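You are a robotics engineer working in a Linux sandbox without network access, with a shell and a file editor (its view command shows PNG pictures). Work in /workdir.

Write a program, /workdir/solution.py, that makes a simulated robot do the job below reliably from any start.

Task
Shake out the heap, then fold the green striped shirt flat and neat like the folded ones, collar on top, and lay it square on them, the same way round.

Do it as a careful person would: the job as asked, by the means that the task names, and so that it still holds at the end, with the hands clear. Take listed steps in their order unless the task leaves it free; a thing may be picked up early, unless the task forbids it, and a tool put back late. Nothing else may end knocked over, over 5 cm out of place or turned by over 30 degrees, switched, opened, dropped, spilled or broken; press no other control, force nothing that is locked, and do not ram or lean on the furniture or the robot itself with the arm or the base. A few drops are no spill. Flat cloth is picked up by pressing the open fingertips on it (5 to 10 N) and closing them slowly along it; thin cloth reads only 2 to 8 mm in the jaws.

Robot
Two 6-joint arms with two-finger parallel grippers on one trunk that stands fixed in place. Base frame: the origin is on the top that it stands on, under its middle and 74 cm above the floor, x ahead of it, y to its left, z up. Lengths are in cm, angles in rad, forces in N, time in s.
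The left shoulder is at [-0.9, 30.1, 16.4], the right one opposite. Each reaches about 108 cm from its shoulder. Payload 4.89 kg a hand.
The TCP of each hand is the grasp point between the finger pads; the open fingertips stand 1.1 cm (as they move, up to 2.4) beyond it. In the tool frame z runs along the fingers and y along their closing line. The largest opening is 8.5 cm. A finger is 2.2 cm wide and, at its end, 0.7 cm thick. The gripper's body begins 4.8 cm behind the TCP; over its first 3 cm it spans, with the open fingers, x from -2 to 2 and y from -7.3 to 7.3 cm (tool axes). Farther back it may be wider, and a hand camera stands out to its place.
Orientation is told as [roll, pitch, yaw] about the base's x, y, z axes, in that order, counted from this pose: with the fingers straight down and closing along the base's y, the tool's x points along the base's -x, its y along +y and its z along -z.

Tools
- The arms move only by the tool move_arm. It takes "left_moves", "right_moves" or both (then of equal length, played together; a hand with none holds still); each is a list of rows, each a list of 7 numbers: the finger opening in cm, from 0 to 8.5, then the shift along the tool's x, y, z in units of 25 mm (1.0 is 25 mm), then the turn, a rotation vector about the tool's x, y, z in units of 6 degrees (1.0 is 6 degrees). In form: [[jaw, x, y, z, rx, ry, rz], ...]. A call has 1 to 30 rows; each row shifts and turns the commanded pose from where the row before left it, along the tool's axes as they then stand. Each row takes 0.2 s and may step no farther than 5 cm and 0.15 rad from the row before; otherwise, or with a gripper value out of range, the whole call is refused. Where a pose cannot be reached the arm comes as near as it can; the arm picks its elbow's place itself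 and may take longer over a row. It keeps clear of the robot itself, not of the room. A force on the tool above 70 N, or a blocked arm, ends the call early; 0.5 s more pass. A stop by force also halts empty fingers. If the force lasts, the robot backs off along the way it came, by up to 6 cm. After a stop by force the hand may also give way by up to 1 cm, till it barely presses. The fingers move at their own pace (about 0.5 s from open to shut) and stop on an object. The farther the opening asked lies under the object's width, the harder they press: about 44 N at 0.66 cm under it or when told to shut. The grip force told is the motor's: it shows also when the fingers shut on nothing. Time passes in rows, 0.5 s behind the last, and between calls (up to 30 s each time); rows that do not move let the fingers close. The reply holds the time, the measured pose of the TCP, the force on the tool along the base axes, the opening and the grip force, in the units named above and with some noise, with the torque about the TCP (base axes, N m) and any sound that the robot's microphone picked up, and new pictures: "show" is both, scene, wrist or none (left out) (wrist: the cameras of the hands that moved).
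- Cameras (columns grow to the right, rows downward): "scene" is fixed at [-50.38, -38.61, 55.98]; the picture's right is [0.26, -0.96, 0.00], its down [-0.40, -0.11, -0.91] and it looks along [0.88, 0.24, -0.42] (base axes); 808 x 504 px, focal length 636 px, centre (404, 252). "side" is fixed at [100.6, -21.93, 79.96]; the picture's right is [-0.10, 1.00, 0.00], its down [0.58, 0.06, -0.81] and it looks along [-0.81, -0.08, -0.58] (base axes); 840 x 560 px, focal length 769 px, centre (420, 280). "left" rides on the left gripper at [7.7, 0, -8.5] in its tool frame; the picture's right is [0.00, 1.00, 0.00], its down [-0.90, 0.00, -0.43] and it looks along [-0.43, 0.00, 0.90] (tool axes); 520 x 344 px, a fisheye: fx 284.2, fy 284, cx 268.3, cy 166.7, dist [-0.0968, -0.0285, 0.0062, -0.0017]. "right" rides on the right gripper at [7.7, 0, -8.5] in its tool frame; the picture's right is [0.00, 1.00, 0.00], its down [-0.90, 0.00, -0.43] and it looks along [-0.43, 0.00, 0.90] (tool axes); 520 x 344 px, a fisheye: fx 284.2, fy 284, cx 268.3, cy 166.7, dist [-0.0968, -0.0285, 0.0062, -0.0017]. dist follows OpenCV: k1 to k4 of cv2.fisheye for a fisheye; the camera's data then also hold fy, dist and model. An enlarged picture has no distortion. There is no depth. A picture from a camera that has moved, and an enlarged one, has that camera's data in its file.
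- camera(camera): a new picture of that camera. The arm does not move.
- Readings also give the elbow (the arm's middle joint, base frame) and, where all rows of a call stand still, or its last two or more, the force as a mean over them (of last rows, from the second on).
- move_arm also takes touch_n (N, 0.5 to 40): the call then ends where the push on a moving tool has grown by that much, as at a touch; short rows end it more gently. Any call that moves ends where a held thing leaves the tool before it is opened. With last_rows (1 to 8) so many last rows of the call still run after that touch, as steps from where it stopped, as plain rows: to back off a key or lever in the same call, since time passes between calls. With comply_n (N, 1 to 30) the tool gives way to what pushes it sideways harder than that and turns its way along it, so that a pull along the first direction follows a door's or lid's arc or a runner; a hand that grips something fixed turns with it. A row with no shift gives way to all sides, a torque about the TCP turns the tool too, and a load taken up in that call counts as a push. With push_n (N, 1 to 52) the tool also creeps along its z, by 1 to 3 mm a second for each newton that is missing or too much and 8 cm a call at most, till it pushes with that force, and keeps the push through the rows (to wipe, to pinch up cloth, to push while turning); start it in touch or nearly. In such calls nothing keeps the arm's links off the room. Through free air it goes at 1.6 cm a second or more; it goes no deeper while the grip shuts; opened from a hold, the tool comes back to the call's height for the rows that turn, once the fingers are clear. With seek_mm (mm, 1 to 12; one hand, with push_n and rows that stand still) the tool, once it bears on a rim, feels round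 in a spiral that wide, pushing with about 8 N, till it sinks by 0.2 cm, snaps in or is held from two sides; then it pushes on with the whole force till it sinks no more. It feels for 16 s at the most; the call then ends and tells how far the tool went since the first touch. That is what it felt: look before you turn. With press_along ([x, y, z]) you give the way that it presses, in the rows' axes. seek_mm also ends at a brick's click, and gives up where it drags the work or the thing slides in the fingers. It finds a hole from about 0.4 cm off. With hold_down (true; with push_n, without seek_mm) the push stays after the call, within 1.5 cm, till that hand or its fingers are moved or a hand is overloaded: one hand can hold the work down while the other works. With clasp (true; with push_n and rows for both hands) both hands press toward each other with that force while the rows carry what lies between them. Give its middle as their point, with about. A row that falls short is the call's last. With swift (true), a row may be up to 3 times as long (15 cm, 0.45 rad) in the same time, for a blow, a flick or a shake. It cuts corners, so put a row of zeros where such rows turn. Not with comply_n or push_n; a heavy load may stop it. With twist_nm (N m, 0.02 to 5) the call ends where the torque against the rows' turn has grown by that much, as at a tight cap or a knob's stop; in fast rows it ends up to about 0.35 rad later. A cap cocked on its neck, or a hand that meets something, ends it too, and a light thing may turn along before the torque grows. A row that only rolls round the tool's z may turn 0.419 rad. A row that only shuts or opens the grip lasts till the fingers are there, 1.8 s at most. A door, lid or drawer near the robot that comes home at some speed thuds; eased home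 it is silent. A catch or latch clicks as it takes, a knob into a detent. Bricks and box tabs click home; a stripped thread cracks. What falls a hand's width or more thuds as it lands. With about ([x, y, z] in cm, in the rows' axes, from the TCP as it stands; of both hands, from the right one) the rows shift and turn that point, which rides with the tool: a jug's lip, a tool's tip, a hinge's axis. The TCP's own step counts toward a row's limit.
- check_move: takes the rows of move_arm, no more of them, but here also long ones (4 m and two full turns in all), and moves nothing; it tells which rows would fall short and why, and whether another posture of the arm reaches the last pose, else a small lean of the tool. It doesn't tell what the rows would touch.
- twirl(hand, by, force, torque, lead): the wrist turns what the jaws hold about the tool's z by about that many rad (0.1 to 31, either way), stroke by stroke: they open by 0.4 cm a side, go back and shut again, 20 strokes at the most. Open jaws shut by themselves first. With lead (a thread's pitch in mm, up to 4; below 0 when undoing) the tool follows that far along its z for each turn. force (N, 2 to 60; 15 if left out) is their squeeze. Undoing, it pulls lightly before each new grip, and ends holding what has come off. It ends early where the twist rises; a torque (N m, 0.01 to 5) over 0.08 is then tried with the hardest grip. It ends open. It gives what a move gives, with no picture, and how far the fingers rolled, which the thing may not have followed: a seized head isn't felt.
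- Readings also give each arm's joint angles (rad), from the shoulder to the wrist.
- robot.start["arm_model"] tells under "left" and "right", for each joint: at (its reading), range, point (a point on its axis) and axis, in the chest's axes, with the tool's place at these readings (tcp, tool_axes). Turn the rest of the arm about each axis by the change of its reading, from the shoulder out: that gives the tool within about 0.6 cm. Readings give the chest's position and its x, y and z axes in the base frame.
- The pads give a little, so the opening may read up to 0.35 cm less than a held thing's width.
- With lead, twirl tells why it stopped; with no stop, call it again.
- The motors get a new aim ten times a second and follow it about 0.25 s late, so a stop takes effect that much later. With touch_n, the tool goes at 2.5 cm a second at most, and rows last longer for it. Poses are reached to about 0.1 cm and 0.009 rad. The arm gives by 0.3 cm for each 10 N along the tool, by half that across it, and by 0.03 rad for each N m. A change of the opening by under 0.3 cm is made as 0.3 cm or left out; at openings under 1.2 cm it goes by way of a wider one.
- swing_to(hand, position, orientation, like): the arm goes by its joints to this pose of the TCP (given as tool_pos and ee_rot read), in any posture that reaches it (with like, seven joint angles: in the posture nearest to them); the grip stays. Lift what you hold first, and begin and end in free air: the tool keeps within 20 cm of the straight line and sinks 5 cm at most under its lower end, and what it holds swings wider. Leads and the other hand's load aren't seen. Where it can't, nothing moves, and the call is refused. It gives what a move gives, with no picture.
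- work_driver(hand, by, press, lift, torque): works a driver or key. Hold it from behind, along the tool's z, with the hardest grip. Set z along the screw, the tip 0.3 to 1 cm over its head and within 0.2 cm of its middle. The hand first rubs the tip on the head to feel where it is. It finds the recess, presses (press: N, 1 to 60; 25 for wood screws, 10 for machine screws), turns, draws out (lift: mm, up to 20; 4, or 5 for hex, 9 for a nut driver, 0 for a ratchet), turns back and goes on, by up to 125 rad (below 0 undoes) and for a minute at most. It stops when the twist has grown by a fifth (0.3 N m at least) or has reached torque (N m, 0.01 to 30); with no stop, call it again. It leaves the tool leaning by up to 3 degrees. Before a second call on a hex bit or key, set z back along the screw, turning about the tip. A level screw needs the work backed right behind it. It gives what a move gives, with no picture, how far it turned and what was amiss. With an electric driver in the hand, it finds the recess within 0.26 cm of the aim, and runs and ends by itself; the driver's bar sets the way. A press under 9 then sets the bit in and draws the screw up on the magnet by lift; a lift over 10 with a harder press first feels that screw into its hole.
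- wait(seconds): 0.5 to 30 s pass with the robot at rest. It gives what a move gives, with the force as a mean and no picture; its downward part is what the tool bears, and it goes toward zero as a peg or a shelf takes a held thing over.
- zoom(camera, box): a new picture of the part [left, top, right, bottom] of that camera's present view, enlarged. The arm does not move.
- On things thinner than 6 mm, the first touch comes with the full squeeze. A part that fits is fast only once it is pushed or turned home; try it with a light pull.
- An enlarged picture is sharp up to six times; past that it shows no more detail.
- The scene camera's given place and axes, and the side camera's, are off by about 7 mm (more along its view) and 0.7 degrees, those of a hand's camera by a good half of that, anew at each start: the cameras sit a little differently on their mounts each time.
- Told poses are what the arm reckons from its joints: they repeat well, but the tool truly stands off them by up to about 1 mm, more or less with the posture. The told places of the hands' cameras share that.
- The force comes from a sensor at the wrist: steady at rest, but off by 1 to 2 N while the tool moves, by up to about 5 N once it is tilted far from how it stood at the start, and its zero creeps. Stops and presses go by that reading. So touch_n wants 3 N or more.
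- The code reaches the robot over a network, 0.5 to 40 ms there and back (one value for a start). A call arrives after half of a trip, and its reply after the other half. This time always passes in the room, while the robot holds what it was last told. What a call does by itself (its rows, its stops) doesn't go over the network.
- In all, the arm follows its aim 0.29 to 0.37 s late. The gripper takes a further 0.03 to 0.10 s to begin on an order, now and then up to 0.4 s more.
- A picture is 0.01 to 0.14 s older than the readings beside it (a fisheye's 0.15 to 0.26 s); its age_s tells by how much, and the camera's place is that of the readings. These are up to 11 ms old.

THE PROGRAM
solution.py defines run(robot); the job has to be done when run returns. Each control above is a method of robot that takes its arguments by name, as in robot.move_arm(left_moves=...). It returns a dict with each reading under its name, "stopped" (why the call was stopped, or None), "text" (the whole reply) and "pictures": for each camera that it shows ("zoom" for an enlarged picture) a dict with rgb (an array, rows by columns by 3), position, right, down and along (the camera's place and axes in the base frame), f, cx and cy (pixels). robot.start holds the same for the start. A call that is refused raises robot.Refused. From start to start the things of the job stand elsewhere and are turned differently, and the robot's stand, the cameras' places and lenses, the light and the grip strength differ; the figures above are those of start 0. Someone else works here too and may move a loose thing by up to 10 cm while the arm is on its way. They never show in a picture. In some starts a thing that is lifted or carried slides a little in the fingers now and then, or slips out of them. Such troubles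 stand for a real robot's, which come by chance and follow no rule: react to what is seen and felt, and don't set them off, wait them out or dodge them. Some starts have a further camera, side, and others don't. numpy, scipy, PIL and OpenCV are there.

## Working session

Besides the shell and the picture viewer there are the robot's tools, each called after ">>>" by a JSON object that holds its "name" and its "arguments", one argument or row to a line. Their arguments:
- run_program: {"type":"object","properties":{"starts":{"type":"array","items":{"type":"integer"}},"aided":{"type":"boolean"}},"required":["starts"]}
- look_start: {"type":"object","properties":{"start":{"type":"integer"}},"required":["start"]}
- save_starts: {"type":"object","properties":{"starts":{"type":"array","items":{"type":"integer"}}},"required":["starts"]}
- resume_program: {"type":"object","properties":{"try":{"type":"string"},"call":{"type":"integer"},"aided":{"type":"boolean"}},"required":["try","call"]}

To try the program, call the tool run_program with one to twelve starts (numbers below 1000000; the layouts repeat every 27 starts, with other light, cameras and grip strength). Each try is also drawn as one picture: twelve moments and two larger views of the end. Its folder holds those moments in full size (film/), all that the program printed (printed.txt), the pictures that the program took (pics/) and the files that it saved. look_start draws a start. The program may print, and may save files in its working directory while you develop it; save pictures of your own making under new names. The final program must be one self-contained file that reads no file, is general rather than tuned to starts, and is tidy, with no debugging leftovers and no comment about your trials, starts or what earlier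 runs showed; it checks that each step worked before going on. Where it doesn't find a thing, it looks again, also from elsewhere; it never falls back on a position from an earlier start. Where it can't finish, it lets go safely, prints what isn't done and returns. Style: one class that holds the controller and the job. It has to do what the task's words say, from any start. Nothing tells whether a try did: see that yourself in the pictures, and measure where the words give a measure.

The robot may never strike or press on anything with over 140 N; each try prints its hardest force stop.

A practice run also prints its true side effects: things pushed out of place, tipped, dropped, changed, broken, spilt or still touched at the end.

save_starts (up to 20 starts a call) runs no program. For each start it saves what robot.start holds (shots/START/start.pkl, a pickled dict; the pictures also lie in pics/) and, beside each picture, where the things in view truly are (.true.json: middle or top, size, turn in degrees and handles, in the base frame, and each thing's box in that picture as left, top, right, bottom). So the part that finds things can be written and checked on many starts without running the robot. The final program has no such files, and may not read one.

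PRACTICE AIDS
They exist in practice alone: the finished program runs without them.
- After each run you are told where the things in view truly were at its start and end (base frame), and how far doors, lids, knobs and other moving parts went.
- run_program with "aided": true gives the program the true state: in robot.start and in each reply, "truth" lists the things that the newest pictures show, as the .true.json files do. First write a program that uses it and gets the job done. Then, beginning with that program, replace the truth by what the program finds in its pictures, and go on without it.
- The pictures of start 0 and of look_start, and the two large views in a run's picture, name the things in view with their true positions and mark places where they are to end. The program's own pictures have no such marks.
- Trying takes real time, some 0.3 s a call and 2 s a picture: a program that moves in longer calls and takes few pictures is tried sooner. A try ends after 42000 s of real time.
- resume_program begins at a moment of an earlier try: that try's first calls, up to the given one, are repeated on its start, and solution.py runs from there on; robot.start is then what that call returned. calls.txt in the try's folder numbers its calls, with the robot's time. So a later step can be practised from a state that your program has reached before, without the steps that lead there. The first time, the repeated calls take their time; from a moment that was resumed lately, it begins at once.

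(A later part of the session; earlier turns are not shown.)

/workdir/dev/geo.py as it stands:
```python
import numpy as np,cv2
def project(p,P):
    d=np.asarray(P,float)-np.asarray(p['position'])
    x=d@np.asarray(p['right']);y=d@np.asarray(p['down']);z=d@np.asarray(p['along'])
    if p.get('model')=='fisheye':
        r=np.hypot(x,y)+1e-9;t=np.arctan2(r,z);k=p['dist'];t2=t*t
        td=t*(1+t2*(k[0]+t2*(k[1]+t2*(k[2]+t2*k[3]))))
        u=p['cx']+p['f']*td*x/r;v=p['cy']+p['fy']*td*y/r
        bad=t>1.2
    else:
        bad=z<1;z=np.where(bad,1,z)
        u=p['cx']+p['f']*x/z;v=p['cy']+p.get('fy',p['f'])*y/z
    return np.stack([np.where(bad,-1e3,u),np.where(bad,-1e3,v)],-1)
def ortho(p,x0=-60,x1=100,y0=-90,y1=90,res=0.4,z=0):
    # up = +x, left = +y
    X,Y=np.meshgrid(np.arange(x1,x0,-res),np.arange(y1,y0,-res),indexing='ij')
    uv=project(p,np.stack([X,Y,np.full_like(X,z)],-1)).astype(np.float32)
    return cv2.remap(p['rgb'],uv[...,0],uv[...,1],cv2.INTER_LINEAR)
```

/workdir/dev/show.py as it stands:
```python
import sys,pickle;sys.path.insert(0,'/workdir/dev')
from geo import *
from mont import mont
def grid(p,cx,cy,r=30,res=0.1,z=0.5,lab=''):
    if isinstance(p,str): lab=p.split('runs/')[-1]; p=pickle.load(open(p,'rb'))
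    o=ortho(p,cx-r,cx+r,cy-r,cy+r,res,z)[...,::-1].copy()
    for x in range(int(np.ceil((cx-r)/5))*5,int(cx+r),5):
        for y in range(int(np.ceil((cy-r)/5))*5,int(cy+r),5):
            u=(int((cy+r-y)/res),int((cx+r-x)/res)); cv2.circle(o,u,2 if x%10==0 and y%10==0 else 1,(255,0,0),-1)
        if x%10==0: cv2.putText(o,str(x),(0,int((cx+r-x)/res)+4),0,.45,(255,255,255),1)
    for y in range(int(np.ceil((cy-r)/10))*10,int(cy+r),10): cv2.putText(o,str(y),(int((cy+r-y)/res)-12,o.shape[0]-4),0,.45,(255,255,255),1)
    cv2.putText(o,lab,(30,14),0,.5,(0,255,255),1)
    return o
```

```bash
cd /workdir; head -c 29000 src/d_job.py
```

```text
class ShirtFolder:
    """Moves the two arms and does the job."""

    def __init__(self, robot):
        self.robot, self.state = robot, dict(robot.start)
        self.jaw = {hand: min(8.5, self.state[f"{hand}_width"]) for hand in HANDS}
        self.table = self.pile = self.outline = None
        self.random = np.random.default_rng(0)

    # Readings and motion

    def pose(self, hand):
        turn = Rotation.from_euler("xyz", self.state[f"{hand}_ee_rot"]).as_matrix()
        return np.array(self.state[f"{hand}_tool_pos"], float), turn @ TOOL_DOWN

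    def joints(self, hand):
        return np.delete(np.array(self.state[f"{hand}_joint angles"], float), 2)

    def holds(self, hand):
        return self.jaw[hand] == 0 and self.state[f"{hand}_width"] > 0.1

    def send(self, rows, **options):
        self.state.update(self.robot.move_arm(**{f"{hand}_moves": r for hand, r in rows.items()}, **options))
        self.jaw.update({hand: r[-1][0] for hand, r in rows.items()})

    def follow(self, ways, step=4.6, turn=0.138, jaws=None, **options):
        """Play the poses (positions, axes) of the hands together; False if they did not get to the last."""
        jaws = {**self.jaw, **(jaws or {})}
        count = len(next(iter(ways.values()))[0])
        path = {hand: [self.pose(hand)] for hand in ways}
        for i, pace in enumerate(np.broadcast_to(step, count)):
            moves = {hand: (*path[hand][-1], p[i] - path[hand][-1][0],
                            Rotation.from_matrix(path[hand][-1][1].T @ R[i]).as_rotvec())
                     for hand, (p, R) in ways.items()}
            n = int(max(max(np.linalg.norm(d) / pace, np.linalg.norm(w) / turn) for _, _, d, w in moves.values())) + 1
            for hand, (p, R, d, w) in moves.items():
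                path[hand] += [(p + f * d, R @ Rotation.from_rotvec(f * w).as_matrix()) for f in np.arange(1, n + 1) / n]
        scale = 3 if options.get("swift") else 1
        for first in range(1, len(next(iter(path.values()))), 30):
            goals = {hand: poses[first:first + 30] for hand, poses in path.items()}
            self.send({hand: self.rows(hand, poses, jaws[hand], scale) for hand, poses in goals.items()}, **options)
            if self.state["stopped"] or any(np.linalg.norm(self.pose(h)[0] - g[-1][0]) > 2.5 for h, g in goals.items()):
                return False
        return True

    def rows(self, hand, poses, jaw, scale):
        (p, R), rows = self.pose(hand), []
        for goal, axes in poses:
            d, w = R.T @ (goal - p), Rotation.from_matrix(R.T @ axes).as_rotvec()
            d *= min(1, 4.98 * scale / (np.linalg.norm(d) + 1e-9))
            w *= min(1, 0.1495 * scale / (np.linalg.norm(w) + 1e-9))
            rows.append([float(jaw), *(d / 2.5).tolist(), *(w / np.radians(6)).tolist()])
            p, R = p + R @ d, R @ Rotation.from_rotvec(w).as_matrix()
        return rows

    def travel(self, goal, jaws=None):
        """Take the empty hands through free air to these joint angles."""
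        for _ in range(3):
            corners = self.route(goal)
            q = np.vstack([np.linspace(a, b, 120) for a, b in zip(corners, corners[1:])])
            poses = {hand: forward(hand, q[:, k])[:2] for k, hand in enumerate(HANDS)}
            rows = np.max([np.maximum(np.linalg.norm(np.diff(p, axis=0), axis=1) / 4.3,
                                      Rotation.from_matrix(R[:-1].transpose(0, 2, 1) @ R[1:]).magnitude() / 0.128)
                           for p, R in poses.values()], 0).cumsum()
            i = [*np.searchsorted(rows, np.linspace(0, rows[-1], int(rows[-1]) + 2)[1:-1]), -1, -1]
            if self.follow({hand: (p[i], R[i]) for hand, (p, R) in poses.items()}, 4.95, 0.149, jaws):
                return
        raise RuntimeError("an arm is held up")

    # Planning

    def ground(self, xy, margin=3.0):
        if self.pile is None:
            return np.zeros(xy.shape[:-1])
        return (PILE_TOP + 0.5) * (outside(self.pile, BOARD, xy) < margin)

    def clearance(self, xy):
        """How far places on the table are from its edges, from the pile and from the robot's feet."""
        feet = [np.linalg.norm(xy - (BASE * m)[:2], axis=-1) - 8 for m in MIRROR.values()]
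        return np.min([-outside(*self.table, xy), outside(self.pile, BOARD, xy), np.linalg.norm(xy, axis=-1) - 7, *feet], 0)

    def room(self, hand, q):
        """How clear an arm is of itself, the table, the pile and the room around the table, and its links."""
        links = forward(hand, q)[2]
        ends = links[..., 3:10, :, :]
        height = (ends[..., 2] - self.ground(ends)).min(-1) - (7, 4.5, 4, 4, 4, 2.3, 1.5)
        beyond = (outside(*self.table, ends).max(-1) + RADII[3:10]).max(-1) if self.table else 0 * q[..., 0]
        return np.min([self_gap(links), height.min(-1), 40 * (q[..., 1] + 0.5), ELBOW_ROOM - beyond], 0), links

    def parks(self, hand):
        """Postures in which an idle arm can wait, and their links."""
        now = self.joints(hand)
        q = np.array([now] + [[a, b, c, b + c, 1.57, now[5] / 2] for a in (-1.7, -1.3, -0.9, -0.5, 0, 0.5)
                              for b, c in ((0, 1.35), (0.35, 0.9))])
        gap, links = self.room(hand, q)
        usable = (gap > 0) & (links[:, -1, 1, 2] > 14)
        return q[usable], links[usable]

    def route(self, goal):
        """Corners of a free way for both arms in joint space, found by growing a tree from either end."""
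        ends = np.array([[self.joints(hand) for hand in HANDS], [goal.get(hand, self.joints(hand)) for hand in HANDS]])
        floors = [min(13, forward(hand, ends[:, k])[2][:, 8:, :, 2].min() - 1.5) for k, hand in enumerate(HANDS)]

        def gap(q):
            gaps, links = zip(*(self.room(hand, q[..., k, :]) for k, hand in enumerate(HANDS)))
            heights = [arm[..., 8:, :, 2].min((-1, -2)) - floor for arm, floor in zip(links, floors)]
            return np.min([*gaps, *heights, mutual_gap(*links)])

        def free(a, b):
            return gap(np.linspace(a, b, int(np.abs((b - a) * (1, 1, 1, 0.6, 0.6, 0.3)).max() / 0.06) + 2)) >= least

        least = min(1.0, gap(ends) - 0.3)
        if free(*ends):
            return list(ends)
        trees = [[[end]] for end in ends]
        for n in range(1500):
            q = ends[0] + self.random.random((2, 1)) * (ends[1] - ends[0]) - (0, 0.1, 0.2, 0.3, 0, 0)
            q += self.random.normal(0, min(0.8, 0.15 + 0.01 * n), (2, 6)) * (1, 0.6, 0.6, 0.6, 0.5, 0.3)
            q = np.clip(q, JOINT_LOW, JOINT_HIGH)
            if gap(q) < least + 1 or min(inverse(h, *forward(h, q[k])[:2])[1] for k, h in enumerate(HANDS)) < 0:
                continue
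            joined = []
            for tree in trees:
                nearest = min(tree, key=lambda branch: np.abs(branch[-1] - q).sum())
                branch = next((b for b in (tree[0], nearest) if free(b[-1], q)), None)
                if branch:
                    tree.append(branch + [q])
                    joined.append(branch)
            if len(joined) == 2:
                return joined[0] + [q] + joined[1][::-1]
        raise RuntimeError("there is no free way for the arms")

    def choices(self, hand, track, k, layers):
        """Every tilt of a hand at every key of a track, for each layer (swivel, flip), with its cost."""
        R = tool_axes(track.azimuth[:, None] + layers[:, :1, None], TILTS[:, 0], TILTS[:, 1], layers[:, 1:, None])
        p = track.points[:, k, None] - tip_reach(0) * R[..., 2]
        q, gap = inverse(hand, p, R)
        gap[:, :2, ~CAN_PINCH] = -9
        live = (gap > 0).any(2).all(1)
        if not live.any():
            return None
        layers, R, p, q, gap = layers[live], R[live], p[live], q[live], gap[live]
        reached, links = gap > 0, np.zeros(gap.shape + (len(RADII), 2, 3), np.float32)
        room, links[reached] = self.room(hand, q[reached])
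        gap[reached] = np.minimum(gap[reached], room)
        cost = crowding(gap) + track.weight[:, None] * ((R[..., :2, 2] + track.wrist[:, None]) ** 2).sum(-1)
        cost[:, 0] += PINCH_COST + 2.5 * np.abs(layers[:, :1]) + 0.03 * np.abs(q[:, 0, :, 5] - self.joints(hand)[5])
        jump = np.abs(q[:, 1:, :, None, ::5] - q[:, :-1, None, :, ::5]).max(-1)
        step = 0.5 * TILT_CHANGE + BARRED * ((jump > 1.2) | (TILT_CHANGE > 0.35))
        step[:, 0] += BARRED * (TILT_CHANGE > 0)
        step += track.style.stiff * np.abs(TILTS[:, None, 0] - TILTS[:, 0])
        return SimpleNamespace(layers=layers, p=p, R=R, q=q, links=links, cost=cost, step=step)

    def plan_with(self, track, layers):
        """The poses along a track for these hands (each with its layers), or None."""
        choices, ways, park = [], [], {}
        for k, hand in enumerate(layers):
            choices.append(self.choices(hand, track, k, layers[hand]))
            ways.append(choices[-1] and cheapest(choices[-1]))
            if not ways[-1] or ways[-1].cost > BARRED / 2:
                return None
        if len(ways) == 1:
            idle = next(hand for hand in HANDS if hand not in layers)
            q, links = self.parks(idle)
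            j = mutual_gap(ways[0].links, links[:, None]).min(1).argmax()
            park[idle], other = q[j], np.broadcast_to(links[j], ways[0].links.shape)
        else:
            for k in (0, 1, 0, 1) if mutual_gap(ways[0].links, ways[1].links).min() < 3 else ():
                ways[k] = cheapest(choices[k], ways[1 - k].links)
                if k and ways[k].total < BARRED / 2:
                    break
            other = ways[1].links
        cost = sum(way.cost for way in ways) + crowding(mutual_gap(ways[0].links, other)).sum()
        if cost > BARRED / 2:
            return None
        gaps, links = zip(*(self.halfway(hand, way) for hand, way in zip(layers, ways)))
        worst = min(np.min(gaps), mutual_gap(links[0], other[1:] if park else links[1]).min())
        if worst < -1.5:
            return None
        cost += 4 * excess(-worst)
        return SimpleNamespace(cost=cost + self.snagging(track, ways[0].links, other), track=track, park=park,
                               ways=dict(zip(layers, ways)))

    def halfway(self, hand, way):
        """The arm's room and links midway between the keys."""
        u, _, v = np.linalg.svd(way.R[1:] + way.R[:-1])
        q, gap = inverse(hand, (way.p[1:] + way.p[:-1]) / 2, u @ v)
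        room, links = self.room(hand, q)
        return np.minimum(gap + 1, room), links

    def snagging(self, track, *arms):
        """The cost of hanging cloth that brushes the robot or is held beyond the table."""
        top = np.concatenate([track.points, track.points.mean(1, keepdims=True)], 1)[2:-2]
        cloth = np.stack([top - UP, at(top, np.clip(top[..., 2] - track.style.length - 2, 0, None))], -2)
        gaps = [capsule_gap(cloth, np.full(top.shape[1], 3.0), arm[2:-2, :5], RADII[:5]) for arm in arms]
        gaps.append(capsule_gap(cloth, np.full(top.shape[1], 3.0), POST, POST_RADII))
        return 0.08 * excess(-np.min(gaps, 0)).sum() + 0.02 * excess(outside(*self.table, top)).sum()

    def plan(self, track):
        """The best plan for a track with either hand at either end, or None."""
        plans = []
        for swivels in filter(len, (track.style.swivels[:1], track.style.swivels[1:])):
            swivels = {track.style.swivels[0], *swivels}
            layers = np.array([(swivel, flip) for swivel in swivels for flip in (1, -1)])
            for hands in itertools.permutations(HANDS, track.points.shape[1]):
                plans.append(self.plan_with(track, dict.fromkeys(hands, layers)))
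            if any(plan and plan.cost < 6 for plan in plans):
                break
        return min(filter(None, plans), key=lambda plan: plan.cost, default=None)

    def places(self, footprint):
        """Frames all over the table, and how badly a footprint (u, v, clearance, weight), mirrored in v, fits there."""
        xy = grid(-10, 80, -70, 71, 3.0).reshape(-1, 2)
        xy, axes = xy[self.clearance(xy) > 5], heading(np.radians(np.arange(0, 360, 15)))
        frames = np.repeat(xy, len(axes), 0)[:, None], np.tile(axes, (len(xy), 1))[:, None]
        footprint = np.vstack([footprint, np.multiply(footprint, (1, -1, 1, 1))])
        return frames, excess(footprint[:, 2] - self.clearance(place(frames, footprint[:, :2]))) @ footprint[:, 3]

    def best_place(self, frames, misfit, guess, tracks, tries=150):
        """The plan for the first of the tracks that a frame gives, at the frame where all of them go best."""
        guess, found = misfit + guess, []
        for _ in range(tries):
            i = guess.argmin()
            if len(found) == 6 or found and guess[i] > min(cost for cost, _ in found):
                break
            frame = frames[0][i, 0], frames[1][i, 0]
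            alike = (np.linalg.norm(frames[0][:, 0] - frame[0], axis=1) < 7) & (frames[1][:, 0] @ frame[1] > 0.95)
            guess[alike] += 4
            guess[i] = np.inf
            wanted = tracks(frame)
            plans = list(itertools.takewhile(bool, map(self.plan, wanted)))
            if len(plans) == len(wanted):
                plans[0].frame = frame
                found.append((misfit[i] + 0.5 * sum(plan.cost for plan in plans), plans[0]))
        return min(found, key=lambda f: f[0], default=(0, None))[1]

    # Seeing

    def look(self, points, z=0.0):
        """A picture from above in which neither arm nor fingers hide these points."""
        middle, best = (points.min(0) + points.max(0)) / 2, (np.inf,)
        offsets = np.vstack([np.zeros(2), 14 * heading(np.arange(6) * np.pi / 3)])
        eyes = np.repeat([at(middle + offset, height) for offset in offsets for height in (58, 48)], 12, 0)
        aim = Rotation.from_rotvec(np.cross(-UP, unit(at(middle, z) - eyes))).as_matrix()
        R = aim @ tool_axes(np.arange(len(eyes)) * np.pi / 6, 0.26)
        sight = np.stack(np.broadcast_arrays(eyes[:, None], at(points, z)), -2)
        x, y, depth = np.einsum("npi,nij->jnp", unit(sight[..., 1, :] - sight[..., 0, :]), R)
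        pitch = np.arctan2(-x, depth)
        unseen = excess(-0.1 - pitch) + excess(pitch - np.where(np.abs(y) < 0.22, 0.9, 0.6))
        for hand, idle in (HANDS, HANDS[::-1]):
            q, gap = inverse(hand, eyes - R @ CAMERA, R)
            room, links = self.room(hand, q)
            parks, parked = self.parks(idle)
            own = np.minimum(capsule_gap(sight[:, :, None], np.zeros(1), links[:, None, :6], RADII[:6]),
                             capsule_gap(sight[:, :, None], np.zeros(1), POST, POST_RADII))
            other = capsule_gap(sight[:, None, :, None], np.zeros(1), parked[:, None], RADII)
            cost = (BARRED * (np.minimum(gap, room) < 1) + 12 * unseen.sum(1) + 0.4 * np.clip(2 - own, 0, 6).sum(1)
                    + 0.1 * np.linalg.norm(eyes[:, :2] - middle, axis=1) + 0.25 * np.abs(q - self.joints(hand)).max(1))
            cost = (cost[:, None] + BARRED * (mutual_gap(links[:, None], parked) < 2)
                    + 0.4 * np.clip(4 - other, 0, 8).sum(2) + 0.2 * np.abs(parks - self.joints(idle)).max(1))
            i, j = np.unravel_index(cost.argmin(), cost.shape)
            if cost[i, j] < best[0]:
                best = cost[i, j], hand, {hand: q[i], idle: parks[j]}
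        if best[0] >= BARRED:
            return self.look(points + 0.2 * (MIDDLE - middle), z)
        self.travel(best[2], dict.fromkeys(HANDS, 8.5))
        return self.picture(best[1])

    def picture(self, hand):
        return self.robot.camera(camera=hand)["pictures"][hand]

    def lookouts(self):
        """Places spread over the table, from which to look for a thing that is missing."""
        frame, half = self.table
        return sorted(place(frame, half * [(0, 0), (0.5, 0.5), (0.5, -0.5), (-0.5, 0.5), (-0.5, -0.5)]),
                      key=lambda xy: np.linalg.norm(xy - MIDDLE))

    def survey(self):
        """Find the table, the pile and roughly the heap."""
        self.travel({hand: inverse(hand, SURVEY * MIRROR[hand], tool_axes(np.pi / 2, 0.44))[0] for hand in HANDS})
        pictures = [self.picture(hand) for hand in HANDS]
        self.table = fit_table([top_view(picture, MIDDLE, 90, 0, 1.0) for picture in pictures])
        frame, score = max((match(top_view(p, vec(25, 0), 55, PILE_TOP, 0.5), PACKAGE) for p in pictures),
                           key=lambda found: found[1])
        self.pile = frame
        if score < 0.75:
            self.find_pile()
        heaps = [view.points.mean(0) for view in map(self.shirt_in, pictures) if view]
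        self.outline = ring(np.mean(heaps, 0) if heaps else MIDDLE, 15)

    def find_pile(self, shirt=None):
        """Measure the pile from above, leaving out the frame of a shirt that lies near it."""
        for spot in [self.pile[0], *self.lookouts()]:
            for _ in range(2):
                view = top_view(self.look(ring(spot, 15), PILE_TOP), spot, 36, PILE_TOP)
                if shirt:
                    keep_only(view, view.mask & (outside(shirt, vec(12, 20), seen_at(view, 1.0)) > 0))
                frame, score = match(view, PACKAGE)
                if score > 0.72 and np.linalg.norm(frame[0] - spot) < 6:
                    self.pile = frame
                    return
                if score < 0.55:
                    break
                spot = frame[0]
        raise RuntimeError("the pile is not to be found")

    def shirt_in(self, picture):
        """The top view of the shirt alone, or None if the picture does not show it."""
        centre = MIDDLE
        for half, cell in ((70, 0.5), (36, CELL)):
            view = top_view(picture, centre, half, 0.5, cell)
            pile = np.minimum(*(outside(self.pile, FOLDED, xy) for xy in (view.xy, seen_at(view, PILE_TOP))))
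            pieces = blobs(keep_only(view, view.mask & (pile > 1.5) & (outside(*self.table, view.xy) < 12)), 50)
            if not pieces:
                return None
            points = keep_only(view, pieces[0]).points
            centre = (points.min(0) + points.max(0)) / 2
        return view

    def find_shirt(self):
        """The top view of the shirt from straight above it."""
        for outline in [self.outline] + [ring(spot, 25) for spot in self.lookouts()]:
            for _ in range(3):
                picture = self.look(outline)
                frame, score = match(top_view(picture, self.pile[0], 28, PILE_TOP, 0.5), PACKAGE)
                if score > 0.75 and 2.5 < np.linalg.norm(frame[0] - self.pile[0]) < 13:
                    self.pile = frame
                view = self.shirt_in(picture)
                if view is None:
                    break
                self.outline = view.points[(view.points @ heading(np.arange(8) * np.pi / 4).T).argmax(0)]
                if np.abs(self.outline.min(0) + self.outline.max(0) - outline.min(0) - outline.max(0)).max() < 18:
                    return view
                outline = self.outline
        raise RuntimeError("the shirt is not to be found")

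    # Handling cloth

    def pinch(self, plan, toward=None):
        """Press the open fingertips on the cloth and close them along it; True if every hand has cloth."""
        style, ways = plan.track.style, plan.ways
        self.travel({**plan.park, **{hand: way.q[0] for hand, way in ways.items()}}, dict.fromkeys(ways, style.jaw))
        over = {hand: way.p[1] + 1.1 * abs(way.R[1][2, 0]) * UP + (tip_reach(0) - tip_reach(style.jaw)) * way.R[1][:, 2]
                for hand, way in ways.items()}
        rest = {hand: self.state[f"{hand}_contact_force"][2] for hand in ways}
        if not self.follow({hand: ([over[hand] + 2 * UP, over[hand] + 0.6 * UP], [way.R[1]] * 2)
                            for hand, way in ways.items()}, step=[4.6, 1]):
            return False
        for _ in range(4):
            self.send({hand: [[style.jaw, 0, 0, 0, 0, 0, 0]] * 4 for hand in ways}, push_n=style.push)
            if all(self.state[f"{hand}_contact_force"][2] - rest[hand] > 0.55 * style.push for hand in ways):
                break
        openings, rows = [*np.arange(style.jaw - 0.8, 1.0, -0.8), 0, 0], {}
        for hand in ways:
            aside = 0 if toward is None else self.pose(hand)[1][:2, 1] @ toward(self.pose(hand)[0][:2])
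            aside *= (style.jaw / 2 - 0.3) / 2.5 / (len(openings) - 1)
            rows[hand] = [[float(jaw), 0.12 * (-1) ** k, float(aside * (k > 0)), -0.01, 0, 0, 0]
                          for k, jaw in enumerate(openings)]
        self.send(rows)
        return all(map(self.holds, ways))

    def carry(self, plan, keys, **options):
        """Take the hands through keys of a plan. Returns the keys that are left if a hand loses the cloth."""
        keys, holding = list(keys), [hand for hand in plan.ways if self.holds(hand)]
        while keys:
            if self.follow({hand: (way.p[keys], way.R[keys]) for hand, way in plan.ways.items()}, **options):
                return []
            away = sum(np.linalg.norm(way.p[keys] - self.pose(hand)[0], axis=1) for hand, way in plan.ways.items())
            keys = keys[away.argmin() + 1:]
            if not all(map(self.holds, holding)):
                break
        return keys

    def let_go(self, plan, key=-1):
        """Open the fingers, draw them out of the cloth and go to a key of the plan."""
        ways, jaws = {}, {}
        for hand, way in plan.ways.items():
            p, R = self.pose(hand)
            ways[hand] = [p - back * R[:, 2] for back in (0.3, 0.6, 0.9, 3)] + [way.p[key]], [R] * 4 + [way.R[key]]
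            jaws[hand] = min(8.5, max(2.5, self.state[f"{hand}_width"] + 1.8))
        self.follow(ways, 3.5, jaws=jaws)

    def take(self, plan, toward=None):
        """Pinch the cloth and bring it to where it hangs; False, with empty hands, if that fails."""
        if not self.pinch(plan, toward):
            self.let_go(plan, 0)
            return False
        keys = range(2, plan.track.hang + 1)
        left = self.carry(plan, keys, step=4.8)
        if all(map(self.holds, plan.ways)):
            return True
        if plan.track.style in (HALVE, DRAPE):
            self.carry(plan, range(keys.stop - len(left) - 1, 1, -1))
            self.let_go(plan, 0)
        else:
            self.lay(plan, keys.stop - len(left))
        return False

    def lay(self, plan, first=None):
        """Lay the cloth down along the rest of the plan and let go."""
        keys = range(first or plan.track.hang + 1, len(plan.track.points) - 1)
        while keys:
            keys = self.carry(plan, keys, step=plan.track.style.speed)
        self.let_go(plan)

    # The job

    def shake_out(self, view):
        """Lift the shirt by two tips, stretch and shake it and lay it down; False if there is no way to."""
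        frames, misfit = self.places([(13, 20, 3, 1), (0, 17, 0, 0.2), (-8, 17, 1, 0.6), (-15, 17, 2, 1.5),
                                      (-15, 0, 2, 1), (-20, 15, 0, 0.2)])
        pairs = farthest_tips(view.points)
        for tips in pairs[self.shakes % 2:] + pairs[:1]:
            grips = np.array([inside_tip(view.points, tip, SHAKE.inset) for tip in tips])
            floor = 0.3 + self.ground(grips, 0.5)
            apart = np.linalg.norm(grips[1] - grips[0])
            widest = max(SHAKE.span, apart)
            safe = min(widest, apart * (0.5 + 0.5 * np.sqrt(max(1, AREA / area(view)))))

            def track(frame, span):
                ends = place(frame, [(13, span / 2), (13, -span / 2)])
                ends = ends[::1 if effort(grips, ends) < effort(grips, ends[::-1]) else -1]
                return lay_track(SHAKE, grips, floor, ends, frame[1], slack=max(0.1, span - safe))

            ends, hem = place(frames, [(13, widest / 2), (13, -widest / 2)]), place(frames, [(-13, 13), (-13, -13)])
            guess = np.minimum(effort(grips, ends), effort(grips, ends[:, ::-1])) + effort(hem)
            plan = self.best_place(frames, misfit, guess, lambda frame: [
                track(frame, widest), *(pinch_track(SPREAD, place(frame, [(u, 14), (u, -14)])) for u in (-10, -16))], 40)
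            if plan:
                break
        else:
            return False
        self.shakes += 1
        frame = plan.frame
        if self.take(plan):
            self.follow({hand: (way.p[[plan.track.hang + 1]], way.R[[plan.track.hang + 1]])
                         for hand, way in plan.ways.items()}, touch_n=4)
            span = np.linalg.norm(np.subtract(*(p + tip_reach(0) * R[:, 2] for p, R in map(self.pose, HANDS))))
            if span < widest - 1:
                layers = {hand: way.layer[None] for hand, way in plan.ways.items()}
                plan = self.plan_with(track(frame, max(safe, span - 1.5)), layers) or plan
                self.carry(plan, [plan.track.hang + 1])
            self.carry(plan, plan.track.hang + np.array([2, 1, 2, 1, 1]), step=14, turn=0.42, swift=True)
            self.lay(plan, plan.track.hang + 2)
            self.outline = place(frame, [(13, 23), (13, -23), (-16, 17), (-16, -17)])
        return True

    def spread(self, view, hem):
        """Lift the shirt by the corners of its hem and lay it out face up; False if there is no way to."""
        uv = local(hem, view.points)
        inset, side = SPREAD.grip
        grips = place(hem, [(uv[np.abs(uv[:, 1] - v) < 1.5, 0].min() + inset, v) for v in (side, -side)])
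        face_up = sample(view, 1.0 * view.white, place(hem, grid(5, 12, -11, 11, 0.5))).mean() > 0.2
        ends = np.array([(inset - LENGTH / 2, side), (inset - LENGTH / 2, -side)])[::1 if face_up else -1]
        middle = np.array([(HALF_FOLD - LENGTH / 2, s * HALVE.side) for s in (1, -1)])
        body = [(u, *rest) for u in np.linspace(-21, 21, 7) for rest in ((3.5, 1, 1), (10, 1.5, 1.2), (15.5, 0.5, 0.5))]
        frames, misfit = self.places(body + [(-21, 14, 1, 0.6), (12, 23, 0, 0.15), (26, 8, 0, 0.15)])
        guess = effort(grips, place(frames, ends)) + effort(place(frames, middle))

        def tracks(frame):
            return [lay_track(SPREAD, grips, 0.3, place(frame, ends), -frame[1]), pinch_track(HALVE, place(frame, middle))]

        plan = self.best_place(frames, misfit, guess, tracks)
        if not plan:
            return False
        if self.take(plan, lambda xy: unit(grips.mean(0) - xy)):
            self.lay(plan)
            self.outline = place(plan.frame, [(u, s * v) for u, v in ((-22, 17), (12, 25), (22, 10)) for s in (1, -1)])
        return True

    def halve(self, view, frame):
        """Lift the shirt across its middle and lay it down doubled, collar on top; False if there is no way to."""
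        u = np.percentile(local(frame, view.points)[:, 0], 99.8) - (LENGTH - HALF_FOLD)
        grips = place(frame, [(u, s * HALVE.side) for s in (1, -1)])
        ends = np.array([(HALVE.inset - FOLDED[0], s * HALVE.side) for s in (1, -1)])
        body = [(u, *rest) for u in (-11, -4, 3, 10) for rest in ((3.5, 1, 1), (10, 1.5, 1.2), (15.5, 0.5, 1))]
        frames, misfit = self.places(body + [(2, 22, 0, 0.3), (15, 10, 0, 0.3)])
        misfit += 0.01 * np.linalg.norm(place(frames, ends) - grips, axis=-1).sum(-1)
        for side in self.drape_sides():
            held = DRAPE.grips * (1, side)
            guess = effort(grips, place(frames, ends)) + effort(place(frames, held), self.drape_ends(side))
            plan = self.best_place(frames, misfit, guess, lambda frame: [
                lay_track(HALVE, grips, 0.3, place(frame, ends), -frame[1]), self.drape_track(frame, side)])
            if plan:
                if self.take(plan):
                    self.lay(plan)
                    self.outline = place(plan.frame, [(u, s * v) for u, v in ((-12, 17), (3, 23), (12, 10)) for s in (1, -1)])
                return True
        return False

    def drape_ends(self, side):
        return place(self.pile, (DRAPE.grips - (0, DRAPE.inset)) * (1, side))

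    def drape_track(self, frame, side):
        return lay_track(DRAPE, place(frame, DRAPE.grips * (1, side)), 0.5, self.drape_ends(side),
                         side * left_of(self.pile[1]), PILE_TOP + 0.3, bulge=10 * (self.pile[0][0] < 0))

    def drape_sides(self):
        """The sides of the pile on which the hands can end, the easier first."""
        plans = {side: self.plan(self.drape_track((MIDDLE + (15, 0), self.pile[1]), side)) for side in (1, -1)}
        return sorted(plans, key=lambda side: plans[side].cost if plans[side] else BARRED)

    def drape(self, view, frame):
        """Lift the doubled shirt along one side and drape it on the pile in three; False if there is no way to."""
        u = np.percentile(local(frame, view.points)[:, 0], (0.2, 99.8)).mean()
        frame = place(frame, (u, 0)), frame[1]
        self.find_pile(frame)
        plan = min(filter(None, (self.plan(self.drape_track(frame, side)) for side in (1, -1))),
                   key=lambda plan: plan.cost, default=None)
        if plan and self.take(plan):
     
```

```bash
cd /workdir; tail -c +28500 src/d_job.py; echo ------; cat dev/log_tail.py; echo -----; cat dev/v8.py; cat dev/build.sh
```

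```text
ef drape(self, view, frame):
        """Lift the doubled shirt along one side and drape it on the pile in three; False if there is no way to."""
        u = np.percentile(local(frame, view.points)[:, 0], (0.2, 99.8)).mean()
        frame = place(frame, (u, 0)), frame[1]
        self.find_pile(frame)
        plan = min(filter(None, (self.plan(self.drape_track(frame, side)) for side in (1, -1))),
                   key=lambda plan: plan.cost, default=None)
        if plan and self.take(plan):
            self.lay(plan)
            self.stacked = True
        return bool(plan)

    def step(self):
        """Look at the shirt and do the next thing that it needs."""
        view = self.find_shirt()
        if self.shakes:
            for shape, length, least, act in ((HALVED, LENGTH - HALF_FOLD, 0.8, self.drape), (FLAT, LENGTH, 0.84, self.halve)):
                frame, score = match(view, shape)
                if score > least and abs(np.ptp(local(frame, view.points)[:, 0]) - length) < 2.5 and act(view, frame):
                    return
            hem, score = match(view, HEM)
            if score > 0.93 and self.spread(view, hem):
                return
        if not self.shake_out(view):
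            raise RuntimeError("the shirt is out of reach")

    def run(self):
        self.shakes, self.stacked = 0, False
        self.survey()
        for _ in range(6):
            self.step()
            if self.stacked:
                self.look(ring(self.pile[0], 17), PILE_TOP)
                return


def run(robot):
    ShirtFolder(robot).run()
------


import os, pickle, time, traceback


class Dev(ShirtFolder):
    t0, shots, label = time.time(), 0, 'survey'

    def note(s, tag, full=False):
        l = s.state
        t = next((t for t in l.get('truth') or [] if t['name'].startswith('green')), None)
        hands = [f"{h[0]}:{np.round(s.pose(h)[0], 1)} w={l[h + '_width']} g={l[h + '_grasp_force']:.0f} F={np.round(l[h + '_contact_force']).astype(int)}" for h in HANDS] if full else []
        with open('log.txt', 'a') as f:
            print(f"[{tag}] t={l['time_s']:.0f} r={time.time() - s.t0:.0f}", *hands, f"| own {t['own_corners']} neck {t['neck']} open {t['lies_open']} top {t['top_z']}" if t else '', file=f)

    def follow(s, *a, **k):
        ok = super().follow(*a, **k)
        if not ok: s.note('SHORT ' + str(s.state['stopped'])[:110] + ' ' + str(s.state.get('text'))[-0:0], True)
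        return ok

    def picture(s, hand):
        p = super().picture(hand)
        if s.pile is not None:
            r = s.robot.zoom(camera=hand, box=[268 - 165, 0, 268 + 165, 330]); s.state['truth'] = r.get('truth')
            s.shots += 1; pickle.dump({**r['pictures']['zoom'], 'fish': p, 'pile': s.pile, 'table': s.table, 'spot': s.spot}, open(f'{s.shots:02d}_{s.label}.pkl', 'wb')); s.note('look ' + s.label)
        return p

    def look(s, points, z=0.0):
        s.spot = (points.min(0) + points.max(0)) / 2
        return super().look(points, z)

    def snap(s):
        if s.label == 'drape': s.robot.camera(camera='scene')
        r = s.robot.camera(camera='side' if 'side' in s.robot.start['pictures'] else 'scene'); s.state['truth'] = r.get('truth')

    def pinch(s, plan, toward=None):
        s.label = next(k for k, v in globals().items() if v is plan.track.style).lower()
        s.note(f"{s.label} cost {plan.cost:.1f} " + ' '.join(f"{h} sw{np.degrees(w.layer[0]):.0f} " + '/'.join(str(np.degrees(np.arcsin(-w.R[i][:2, 2] @ np.array([left_of(d), d]).T)).round().astype(int)) for i in (1, -2) for d in [heading(plan.track.azimuth[i])]) for h, w in plan.ways.items()))
        ok = super().pinch(plan, toward); s.note(f'shut {ok}', True); return ok

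    def send(s, rows, **k):
        super().send(rows, **k)
        if k.get('push_n') or k.get('touch_n'): s.note('push' if k.get('push_n') else 'stretch', True)

    def lay(s, plan, first=None):
        s.snap(); s.note('hang', True)
        if s.label == 'drape' and globals().get('STOPS'):
            first = plan.track.hang + 1
            for k in STOPS:
                s.carry(plan, range(first, plan.track.hang + k + 1), step=DRAPE.speed); first = plan.track.hang + k + 1; s.snap(); s.note(f'key {k}', True)
        super().lay(plan, first); s.snap(); s.note('free')

    def let_go(s, plan, key=-1):
        s.note('laid', True); super().let_go(plan, key)

    def find_pile(s, shirt=None):
        old, s.label = s.label, 'pile'; super().find_pile(shirt); s.label = old
        s.note(f'pile {s.pile[0].round(1)} {np.degrees(bearing(s.pile[1])):.1f}')

    def find_shirt(s):
        v = super().find_shirt()
        if s.shakes:
            M = {k: match(v, P) for k, P in (('flat', FLAT), ('halved', HALVED))}; k = max(M, key=lambda k: M[k][1]); uv = local(M[k][0], v.points)
            prof = [np.percentile(uv[np.abs(uv[:, 0] - u) < 1.5, 1], [0, 100]).round(1).tolist() if (np.abs(uv[:, 0] - u) < 1.5).any() else None for u in (3, 23, 35)]
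            s.note(f'seen {k} {M["flat"][1]:.2f}/{M["halved"][1]:.2f} area {area(v):.0f} {prof if M[k][1] > .6 else ""} u {np.percentile(uv[:, 0], [.2, 99.8]).round(1)}')
        return v


def run(robot):
    for k, v in VARIANTS.get(int(os.getcwd().split('start')[-1].split('_')[0]), {}).items(): setattr(globals()[k.split('.')[0]], k.split('.')[1], v)
    s = Dev(robot)
    if globals().get('RESUME'):
        t, p, o = RESUME; s.table = (vec(*t[0]), vec(*t[1])), vec(*t[2]); s.pile = vec(*p[0]), vec(*p[1]); s.outline = ring(vec(*o), 20)
        s.survey = lambda: setattr(s, 'shakes', 1)
    try: s.run()
    except Exception:
        if 'mock' in os.getcwd(): raise
        print(traceback.format_exc()[-500:])
-----

STOPS=(2,3,4)
def _g(v,a=-8.4,b=6.6): return np.array([[a,v],[b,v]])
VARIANTS={14:{}, 16:{'DRAPE.jaw':6.5,'DRAPE.grips':_g(9.0,-7.5,6.2)},
 10:{'DRAPE.jaw':4.5,'DRAPE.grips':_g(9.6),'DRAPE.inset':2.7,'DRAPE.path':[(1,34),(1,30),(8,23.5),(16,15.5),(8,8),(1.5,3),(0,1.5)],'HALVE.side':10.},
 12:{'DRAPE.grips':_g(8.4,-8.8,7),'DRAPE.inset':1.8,'DRAPE.path':[(2.5,33),(2.5,28),(9,22),(16.5,14),(10,10.5),(1.5,3),(0,1.5)]},
 19:{'HALVE.jaw':3.0,'DRAPE.tilt':.6}, 2:{}}
#!/bin/bash
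# build.sh [tail]  -> solution.py
cd /workdir; cat src/a_geometry.py src/b_vision.py src/c_tracks.py src/d_job.py $1 > ${OUT:-solution.py}
```

```bash
cd /workdir; cat dev/sim.py; echo ----; cat dev/ends.py; echo ----; cat dev/stages.py; echo; cat dev/costs.sh; ls runs; ls runs/018*; nproc; free -g
```

```text
import sys,os,pickle,json,time,traceback; sys.path.insert(0,'/workdir/dev')
from kin import audit
exec(''.join(open(f'/workdir/src/{n}.py').read() for n in ('a_geometry','b_vision','c_tracks','d_job'))+(open(os.environ['TAIL']).read() if 'TAIL' in os.environ else ''))
LAY=json.load(open('/workdir/dev/layouts.json'))
vv,uu=np.mgrid[:344,:520]; x,y=(uu-268.3)/284.2,(vv-166.7)/284.; rd=np.hypot(x,y)+1e-9; th=rd.copy(); K=[-0.0968,-0.0285,0.0062,-0.0017]
for _ in range(30): th=np.clip(th+rd-th*np.polyval([*K[::-1],1],th**2),0,1.3)
RAY=np.stack([np.sin(th)*x/rd,np.sin(th)*y/rd,np.cos(th)],-1)
GREEN,WHITE=(50,140,80),(225,225,220)
def body(u,v):
    v=np.abs(v); top=np.where(v<5,41+.35*v,42.8-.38*(v-5))
    return (u>0)&(u<top)&((v<16.1)|(u>26)&(v<25-.55*np.abs(u-31)))
class Sim:
    class Refused(Exception): pass
    def __init__(s,n):
        s.start=pickle.load(open(f'/workdir/shots/{n%27}/start.pkl','rb')); s.st=dict(s.start); s.n=0; L=LAY[str(n%27)]; s.rng=np.random.default_rng(n)
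        s.table=((np.array(L['table'][0]),np.array(L['table'][1])),np.array(L['table'][2])); s.pile=tuple(map(np.array,L['seen_pile']))
        C=np.array(L['heap']['own_corners'])[:,:2]; s.kind='heap'; s.fr=(C[2:].mean(0),unit(C[2]-C[3])); s.face=1 if (n//27)%2 else -1; s.tucked=set(); s.grip={}; s.log=[]; s.trail=[]; s.worst=(9,)
        s.shapes=[]
    def reply(s,**k): return {**s.st,'stopped':None,'text':'',**k}
    def tip(s,h):
        R=Rotation.from_euler('xyz',s.st[h+'_ee_rot']).as_matrix()@TOOL_DOWN; return np.array(s.st[h+'_tool_pos'])+2.4*R[:,2],R
    def move_arm(s,left_moves=None,right_moves=None,swift=False,push_n=0,**kw):
        s.n+=1; T={}; n=len(left_moves or right_moves); assert 0<n<=30; rel=False
        for h,rows in zip(HANDS,(left_moves,right_moves)):
            p=np.array(s.st[h+'_tool_pos'],float);R=s.tip(h)[1];P=[];Q=[]
            for r in rows or [[0,0,0,0,0,0,0]]*n:
                r=np.array(r,float);k=3 if swift else 1
                assert np.linalg.norm(r[1:4])*2.5<=5*k and np.linalg.norm(r[4:])*np.radians(6)<=.15*k and 0<=r[0]<=8.5,r
                p=p+R@r[1:4]*2.5;R=R@Rotation.from_rotvec(r[4:]*np.radians(6)).as_matrix();P.append(p);Q.append(R)
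            T[h]=(np.array(P),np.array(Q))
            if rows:
                if h in s.grip and r[0]>0: rel=True; s.grip[h]=(s.grip[h],s.tip(h)[0][:2])
                s.st[h+'_tool_pos']=p.tolist(); s.st[h+'_ee_rot']=Rotation.from_matrix(R@TOOL_DOWN).as_euler('xyz').tolist(); s.st[h+'_joint angles']=np.insert(inverse(h,p,R)[0],2,0).tolist()
                s.st[h+'_width']=float(r[0]) or .4; s.st[h+'_contact_force']=[0,0,push_n]
                if r[0]==0 and h not in s.grip: s.grip[h]=local(s.fr,s.tip(h)[0])*(1,s.face); s.trail=[]
        s.trail+=list(np.mean([(T[h][0]+2.4*T[h][1][:,:,2]) for h in s.grip],0)) if s.grip and not rel else []
        if rel: s.release()
        g=audit(*T['left'],*T['right']); k=min(g,key=lambda k:g[k].min()); s.worst=min(s.worst,(round(float(g[k].min()),1),s.n,str(k)))
        s.st['time_s']+=.2*n+.5
        return s.reply()
    def release(s):
        G,E=map(np.array,zip(*s.grip.values())); s.grip={}
        if len(G)==1: s.kind='heap'; s.fr=(E[0],s.fr[1]); s.log.append('drag'); return
        d=unit(s.trail[-1][:2]-s.trail[-5][:2]); b=unit(E[0]-E[1]); a=left_of(b)*np.sign(left_of(b)@d)
        if s.kind=='heap': s.face=s.face*np.sign(left_of(a)@b)*np.sign(G[0,0]-G[1,0]); s.fr=(E.mean(0)-26*a,a); s.kind='half'
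        elif G[:,0].max()<5: s.face=np.sign(G[0,1]-G[1,1])*np.sign(left_of(-a)@b); s.fr=(E.mean(0)+a*G[0,0],-a); s.kind='flat'; s.tucked=set()
        elif s.kind=='flat': s.face=np.sign(G[0,1]-G[1,1])*np.sign(left_of(-a)@b); s.fr=(E.mean(0)+a*(G[0,0]+1.2),-a); s.kind='halved'
        else:
            ax=b*np.sign(G[0,0]-G[1,0]); sd=np.sign(G[0,1]); s.face=sd*np.sign(left_of(ax)@a); s.fr=(E.mean(0)-G[:,0].mean()*ax-6.5*a,ax); s.kind='pack'; s.tucked={1,-1}
            s.log.append(f'pack {local(s.pile,place(s.fr,(31.6,0))).round(1)} face {s.face:.0f} side {sd:.0f}'); return
        s.log.append(f"{s.kind}{'+' if s.face>0 else '-'} {place(s.fr,({'flat':21,'halved':31.6}.get(s.kind,13),0)).round().astype(int)} {np.degrees(bearing(s.fr[1])):.0f}"); s.shapes.append((s.kind,s.fr))
    def draw(s,hit):
        xy=hit(0); img=np.where((outside(*s.table,xy)<0)[...,None],(170,105,60),(190,150,108)).astype(np.uint8)
        def put(m,u,v,face=1): img[m]=GREEN; img[m&(front_print(u,v)>0)&(face>0)]=WHITE
        img[outside(s.pile,BOARD,hit(1))<0]=(190,150,90)
        u,v=np.moveaxis(local(s.pile,hit(5)),-1,0); u=u+32.4; put(body(u,v)&(u>21.2)&(np.abs(v)<9),u,v)
        u,v=np.moveaxis(local(s.fr,hit(7.5 if s.kind=='pack' else .5)),-1,0)
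        if s.kind=='heap': put((np.hypot(u/10.3,v/7.5)<1)&(np.abs(u)+.9*np.abs(v)<10.3),u*.7+v+20,v*.7-u)
        else:
            m=body(u,v)
            for t in s.tucked: m&=t*v<9.3
            put(m&{'half':u<28,'halved':u>20.4,'pack':u>20.2,'flat':True}[s.kind],u,v,s.face)
        return img
    def camera(s,camera):
        if camera not in HANDS: return s.reply()
        p,R=s.tip(camera); p=p-2.4*R[:,2]; e=p+R@CAMERA; A=np.array([R@a for a in ([0,1,0],unit(vec(-.9,0,-.43)),unit(vec(-.43,0,.9)))]); d=RAY@A; dz=np.minimum(d[...,2:],-.02)
        img=s.draw(lambda z:e[:2]+d[...,:2]*(z-e[2])/dz); s.st['time_s']+=.05
        return s.reply(pictures={camera:dict(rgb=img,position=e,right=A[0],down=A[1],along=A[2],f=284.2,fy=284.,cx=268.3,cy=166.7,dist=K,model='fisheye')})
    def wait(s,seconds): return s.reply()
    def zoom(s,camera,box): return s.reply(pictures={'zoom':s.start['pictures']['scene']})
def one(n):
    m=Sim(n); t0=time.time(); d=f'/tmp/mock_start{n}'; os.makedirs(d,exist_ok=True); os.chdir(d); os.system('rm -f log.txt')
    try: run(m)
    except Exception: m.log.append(traceback.format_exc()[-int(os.environ.get('TB',70)):])
    xy=grid(-30,90,-75,75,.75)[::-1,::-1]; im=m.draw(lambda z:xy)[...,::-1].copy(); P=lambda q:np.stack([(75-q[...,1])/.75,(90-q[...,0])/.75],-1).astype(np.int32)
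    for c in ((6,42),(6,-42),(0,0)): cv2.circle(im,tuple(map(int,P(vec(*c)))),10,(60,60,60),-1)
    for k,fr in m.shapes: cv2.polylines(im,[P(place(fr,[(0,-16),(0,16),(26,16),(27,24),(27,-24),(26,-16)] if k=='half' else [(20.4*(k=='halved'),-16),(20.4*(k=='halved'),16),(26,16),(31,25),(43,5),(43,-5),(31,-25),(26,-16)]))],True,{'half':(255,0,0),'flat':(0,0,255),'halved':(0,255,255)}[k],1)
    cv2.putText(im,str(n),(3,14),0,.5,(0,0,0),1)
    return f"{n} t={m.st['time_s']:.0f} cpu={time.time()-t0:.0f} {m.worst if m.worst[0]<-.3 else ''} "+' | '.join(m.log),im
if __name__=='__main__':
    import multiprocessing as mp; cv2.setNumThreads(1); ims=[]
    for t,im in mp.Pool(2,maxtasksperchild=1).imap(one,[int(n) for n in sys.argv[1:]]): print(t,flush=True); ims.append(im)
    ims+=[0*ims[0]]*(-len(ims)%9); cv2.imwrite('/workdir/dev/m1.jpg',np.vstack([np.hstack(ims[i:i+9]) for i in range(0,len(ims),9)]))
----
import sys,glob,json,pickle,os; sys.path.insert(0,'/workdir/dev')
from geo import *
# run starts out [n]: side-camera crops of the last n moments, and the last wrist view
rows=[]; N=int(sys.argv[4]) if len(sys.argv)>4 else 1; S=380 if N<3 else 330
def crop(f,P,r):
    p=json.load(open(f[:-3]+'json')); p=p.get('camera',p); im=cv2.imread(f); u,v=project(p,P); k=p['f']*r/np.linalg.norm(np.array(p['position'])-P); h=S/2
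    M=np.array([[h/k,0,h-u*h/k],[0,h/k,h-v*h/k]]); return cv2.warpAffine(im,M,(S,S),flags=cv2.INTER_CUBIC)
for n in sys.argv[2].split(','):
    d=f'/workdir/runs/{sys.argv[1]}_start{n}' if '_' not in n else '/workdir/runs/'+n.replace('_','_start'); z=sorted(glob.glob(d+'/[0-9][0-9]_drape.pkl'))
    if not z: continue
    p=pickle.load(open(z[-1],'rb')); c,a=p['pile']; fs=sorted(glob.glob(d+f"/pics/*_{os.environ.get('CAM','side')}.png"))[1:] or sorted(glob.glob(d+'/pics/*_scene.png'))[1:]
    b=np.array([-a[1],a[0]]); g=np.linspace(17,-17,S); XY=c+g[:,None,None]*a+g[None,:,None]*b
    uv=project(p,np.concatenate([XY,np.full((S,S,1),7.3)],-1)).astype(np.float32); top=cv2.remap(p['rgb'],uv[...,0],uv[...,1],cv2.INTER_CUBIC)[...,::-1].copy()
    for m,col in((0,(0,0,255)),(2.5,(255,0,0))): cv2.rectangle(top,(int((17-9.1-m)*S/34),int((17-11.2-m)*S/34)),(int((17+9.1+m)*S/34),int((17+11.2+m)*S/34)),col,1)
    cv2.putText(top,n,(4,16),0,.6,(0,255,255),1)
    ims=[crop(f,np.r_[c,5+4*min(i,4)],17+2*i) for i,f in enumerate(fs[::-1][:N])][::-1]+[top]
    rows.append((np.vstack if N<3 else np.hstack)(ims))
cv2.imwrite(sys.argv[3],(np.hstack if N<3 else np.vstack)(rows),[1,88])
----
import sys,glob,os; sys.path.insert(0,'/workdir/dev')
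from show import *
# usage: run starts(comma) out [res] [max]
run=sys.argv[1]; rows=[]; res=float(sys.argv[4]) if len(sys.argv)>4 else .2; mx=int(sys.argv[5]) if len(sys.argv)>5 else 7
for n in sys.argv[2].split(','):
    ims=[]
    for f in sorted(glob.glob(f'/workdir/runs/{run}_start{n}/[0-9][0-9]_*.pkl')):
        if 'pile' in f or 'survey' in f: continue
        p=pickle.load(open(f,'rb')); c=p['spot']; end='drape' in f; k=.62 if end else 1
        im=grid(p,c[0],c[1],30*k,res*k,7 if end else .5,lab=n+' '+os.path.basename(f)[:-4])
        if end:
            pc,a=p['pile']; b=np.array([-a[1],a[0]]); P=np.array([pc+a*u*11.2+b*v*9.1 for u,v in((1,1),(1,-1),(-1,-1),(-1,1))])
            cv2.polylines(im,[np.stack([(c[1]+30*k-P[:,1])/res/k,(c[0]+30*k-P[:,0])/res/k],1).astype(np.int32)],True,(0,0,255),1)
        ims.append(im)
    k=int(60/res)-1; rows.append(np.hstack([i[:k,:k] for i in ims[:mx]]))
w=max(r.shape[1] for r in rows)
cv2.imwrite(sys.argv[3],np.vstack([np.pad(r,((0,0),(0,w-r.shape[1]),(0,0))) for r in rows]),[1,88])

for n in "$@"; do echo -n "$n: "; grep -E " cost " /tmp/mock_start$n/log.txt | sed -E 's/\] t=.*//; s/^\[//; s/ cost//; s/left/L/g; s/right/R/g; s/ +/ /g; s/\[ /[/g; s/ sw0//g; s/\/\[[^]]*\]//g' | tr '\n' '|'; echo; done
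003_start12
004_start2
005_start0
005_start1
005_start10
005_start11
005_start12
005_start3
005_start4
005_start5
005_start6
005_start7
005_start8
005_start9
006_start13
006_start14
006_start15
006_start16
006_start17
006_start18
006_start19
006_start2
006_start20
006_start21
006_start22
006_start23
007_start24
007_start25
007_start26
008_start123
008_start15
008_start150
008_start42
008_start69
008_start96
009_start1
009_start12
009_start14
009_start15
009_start16
009_start25
010_start123
010_start15
010_start150
010_start42
010_start69
010_start96
011_start123
011_start15
011_start150
011_start42
011_start69
011_start96
012_start1
012_start12
012_start16
012_start18
012_start19
012_start2
013_start1
013_start10
013_start16
013_start4
013_start8
013_start9
014_start1
015_start4
016_start1
016_start10
016_start14
016_start15
016_start16
016_start25
017_start10
017_start14
017_start15
017_start16
017_start25
017_start4
018_start10
018_start12
018_start14
018_start16
018_start19
018_start2
runs/018_start10:
01_survey.pkl
02_shake.pkl
03_spread.pkl
04_halve.pkl
05_pile.pkl
06_drape.pkl
calls.txt
film
film.png
log.txt
pics
printed.txt
solution.py

runs/018_start12:
01_survey.pkl
02_shake.pkl
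03_spread.pkl
04_halve.pkl
05_pile.pkl
06_drape.pkl
calls.txt
film
film.png
log.txt
pics
printed.txt
solution.py

runs/018_start14:
01_survey.pkl
02_shake.pkl
03_spread.pkl
04_halve.pkl
05_pile.pkl
06_drape.pkl
calls.txt
film
film.png
log.txt
pics
printed.txt
solution.py

runs/018_start16:
01_survey.pkl
02_shake.pkl
03_spread.pkl
04_halve.pkl
05_shake.pkl
06_spread.pkl
calls.txt
film
film.png
log.txt
pics
printed.txt
solution.py

runs/018_start19:
01_survey.pkl
calls.txt
film
film.png
log.txt
pics
printed.txt
solution.py

runs/018_start2:
01_survey.pkl
02_shake.pkl
03_shake.pkl
04_shake.pkl
05_shake.pkl
06_shake.pkl
calls.txt
film
film.png
log.txt
pics
printed.txt
solution.py
2
               total        used        free      shared  buff/cache   available
Mem:               3           0           3           0           0           3
Swap:              0           0           0
```

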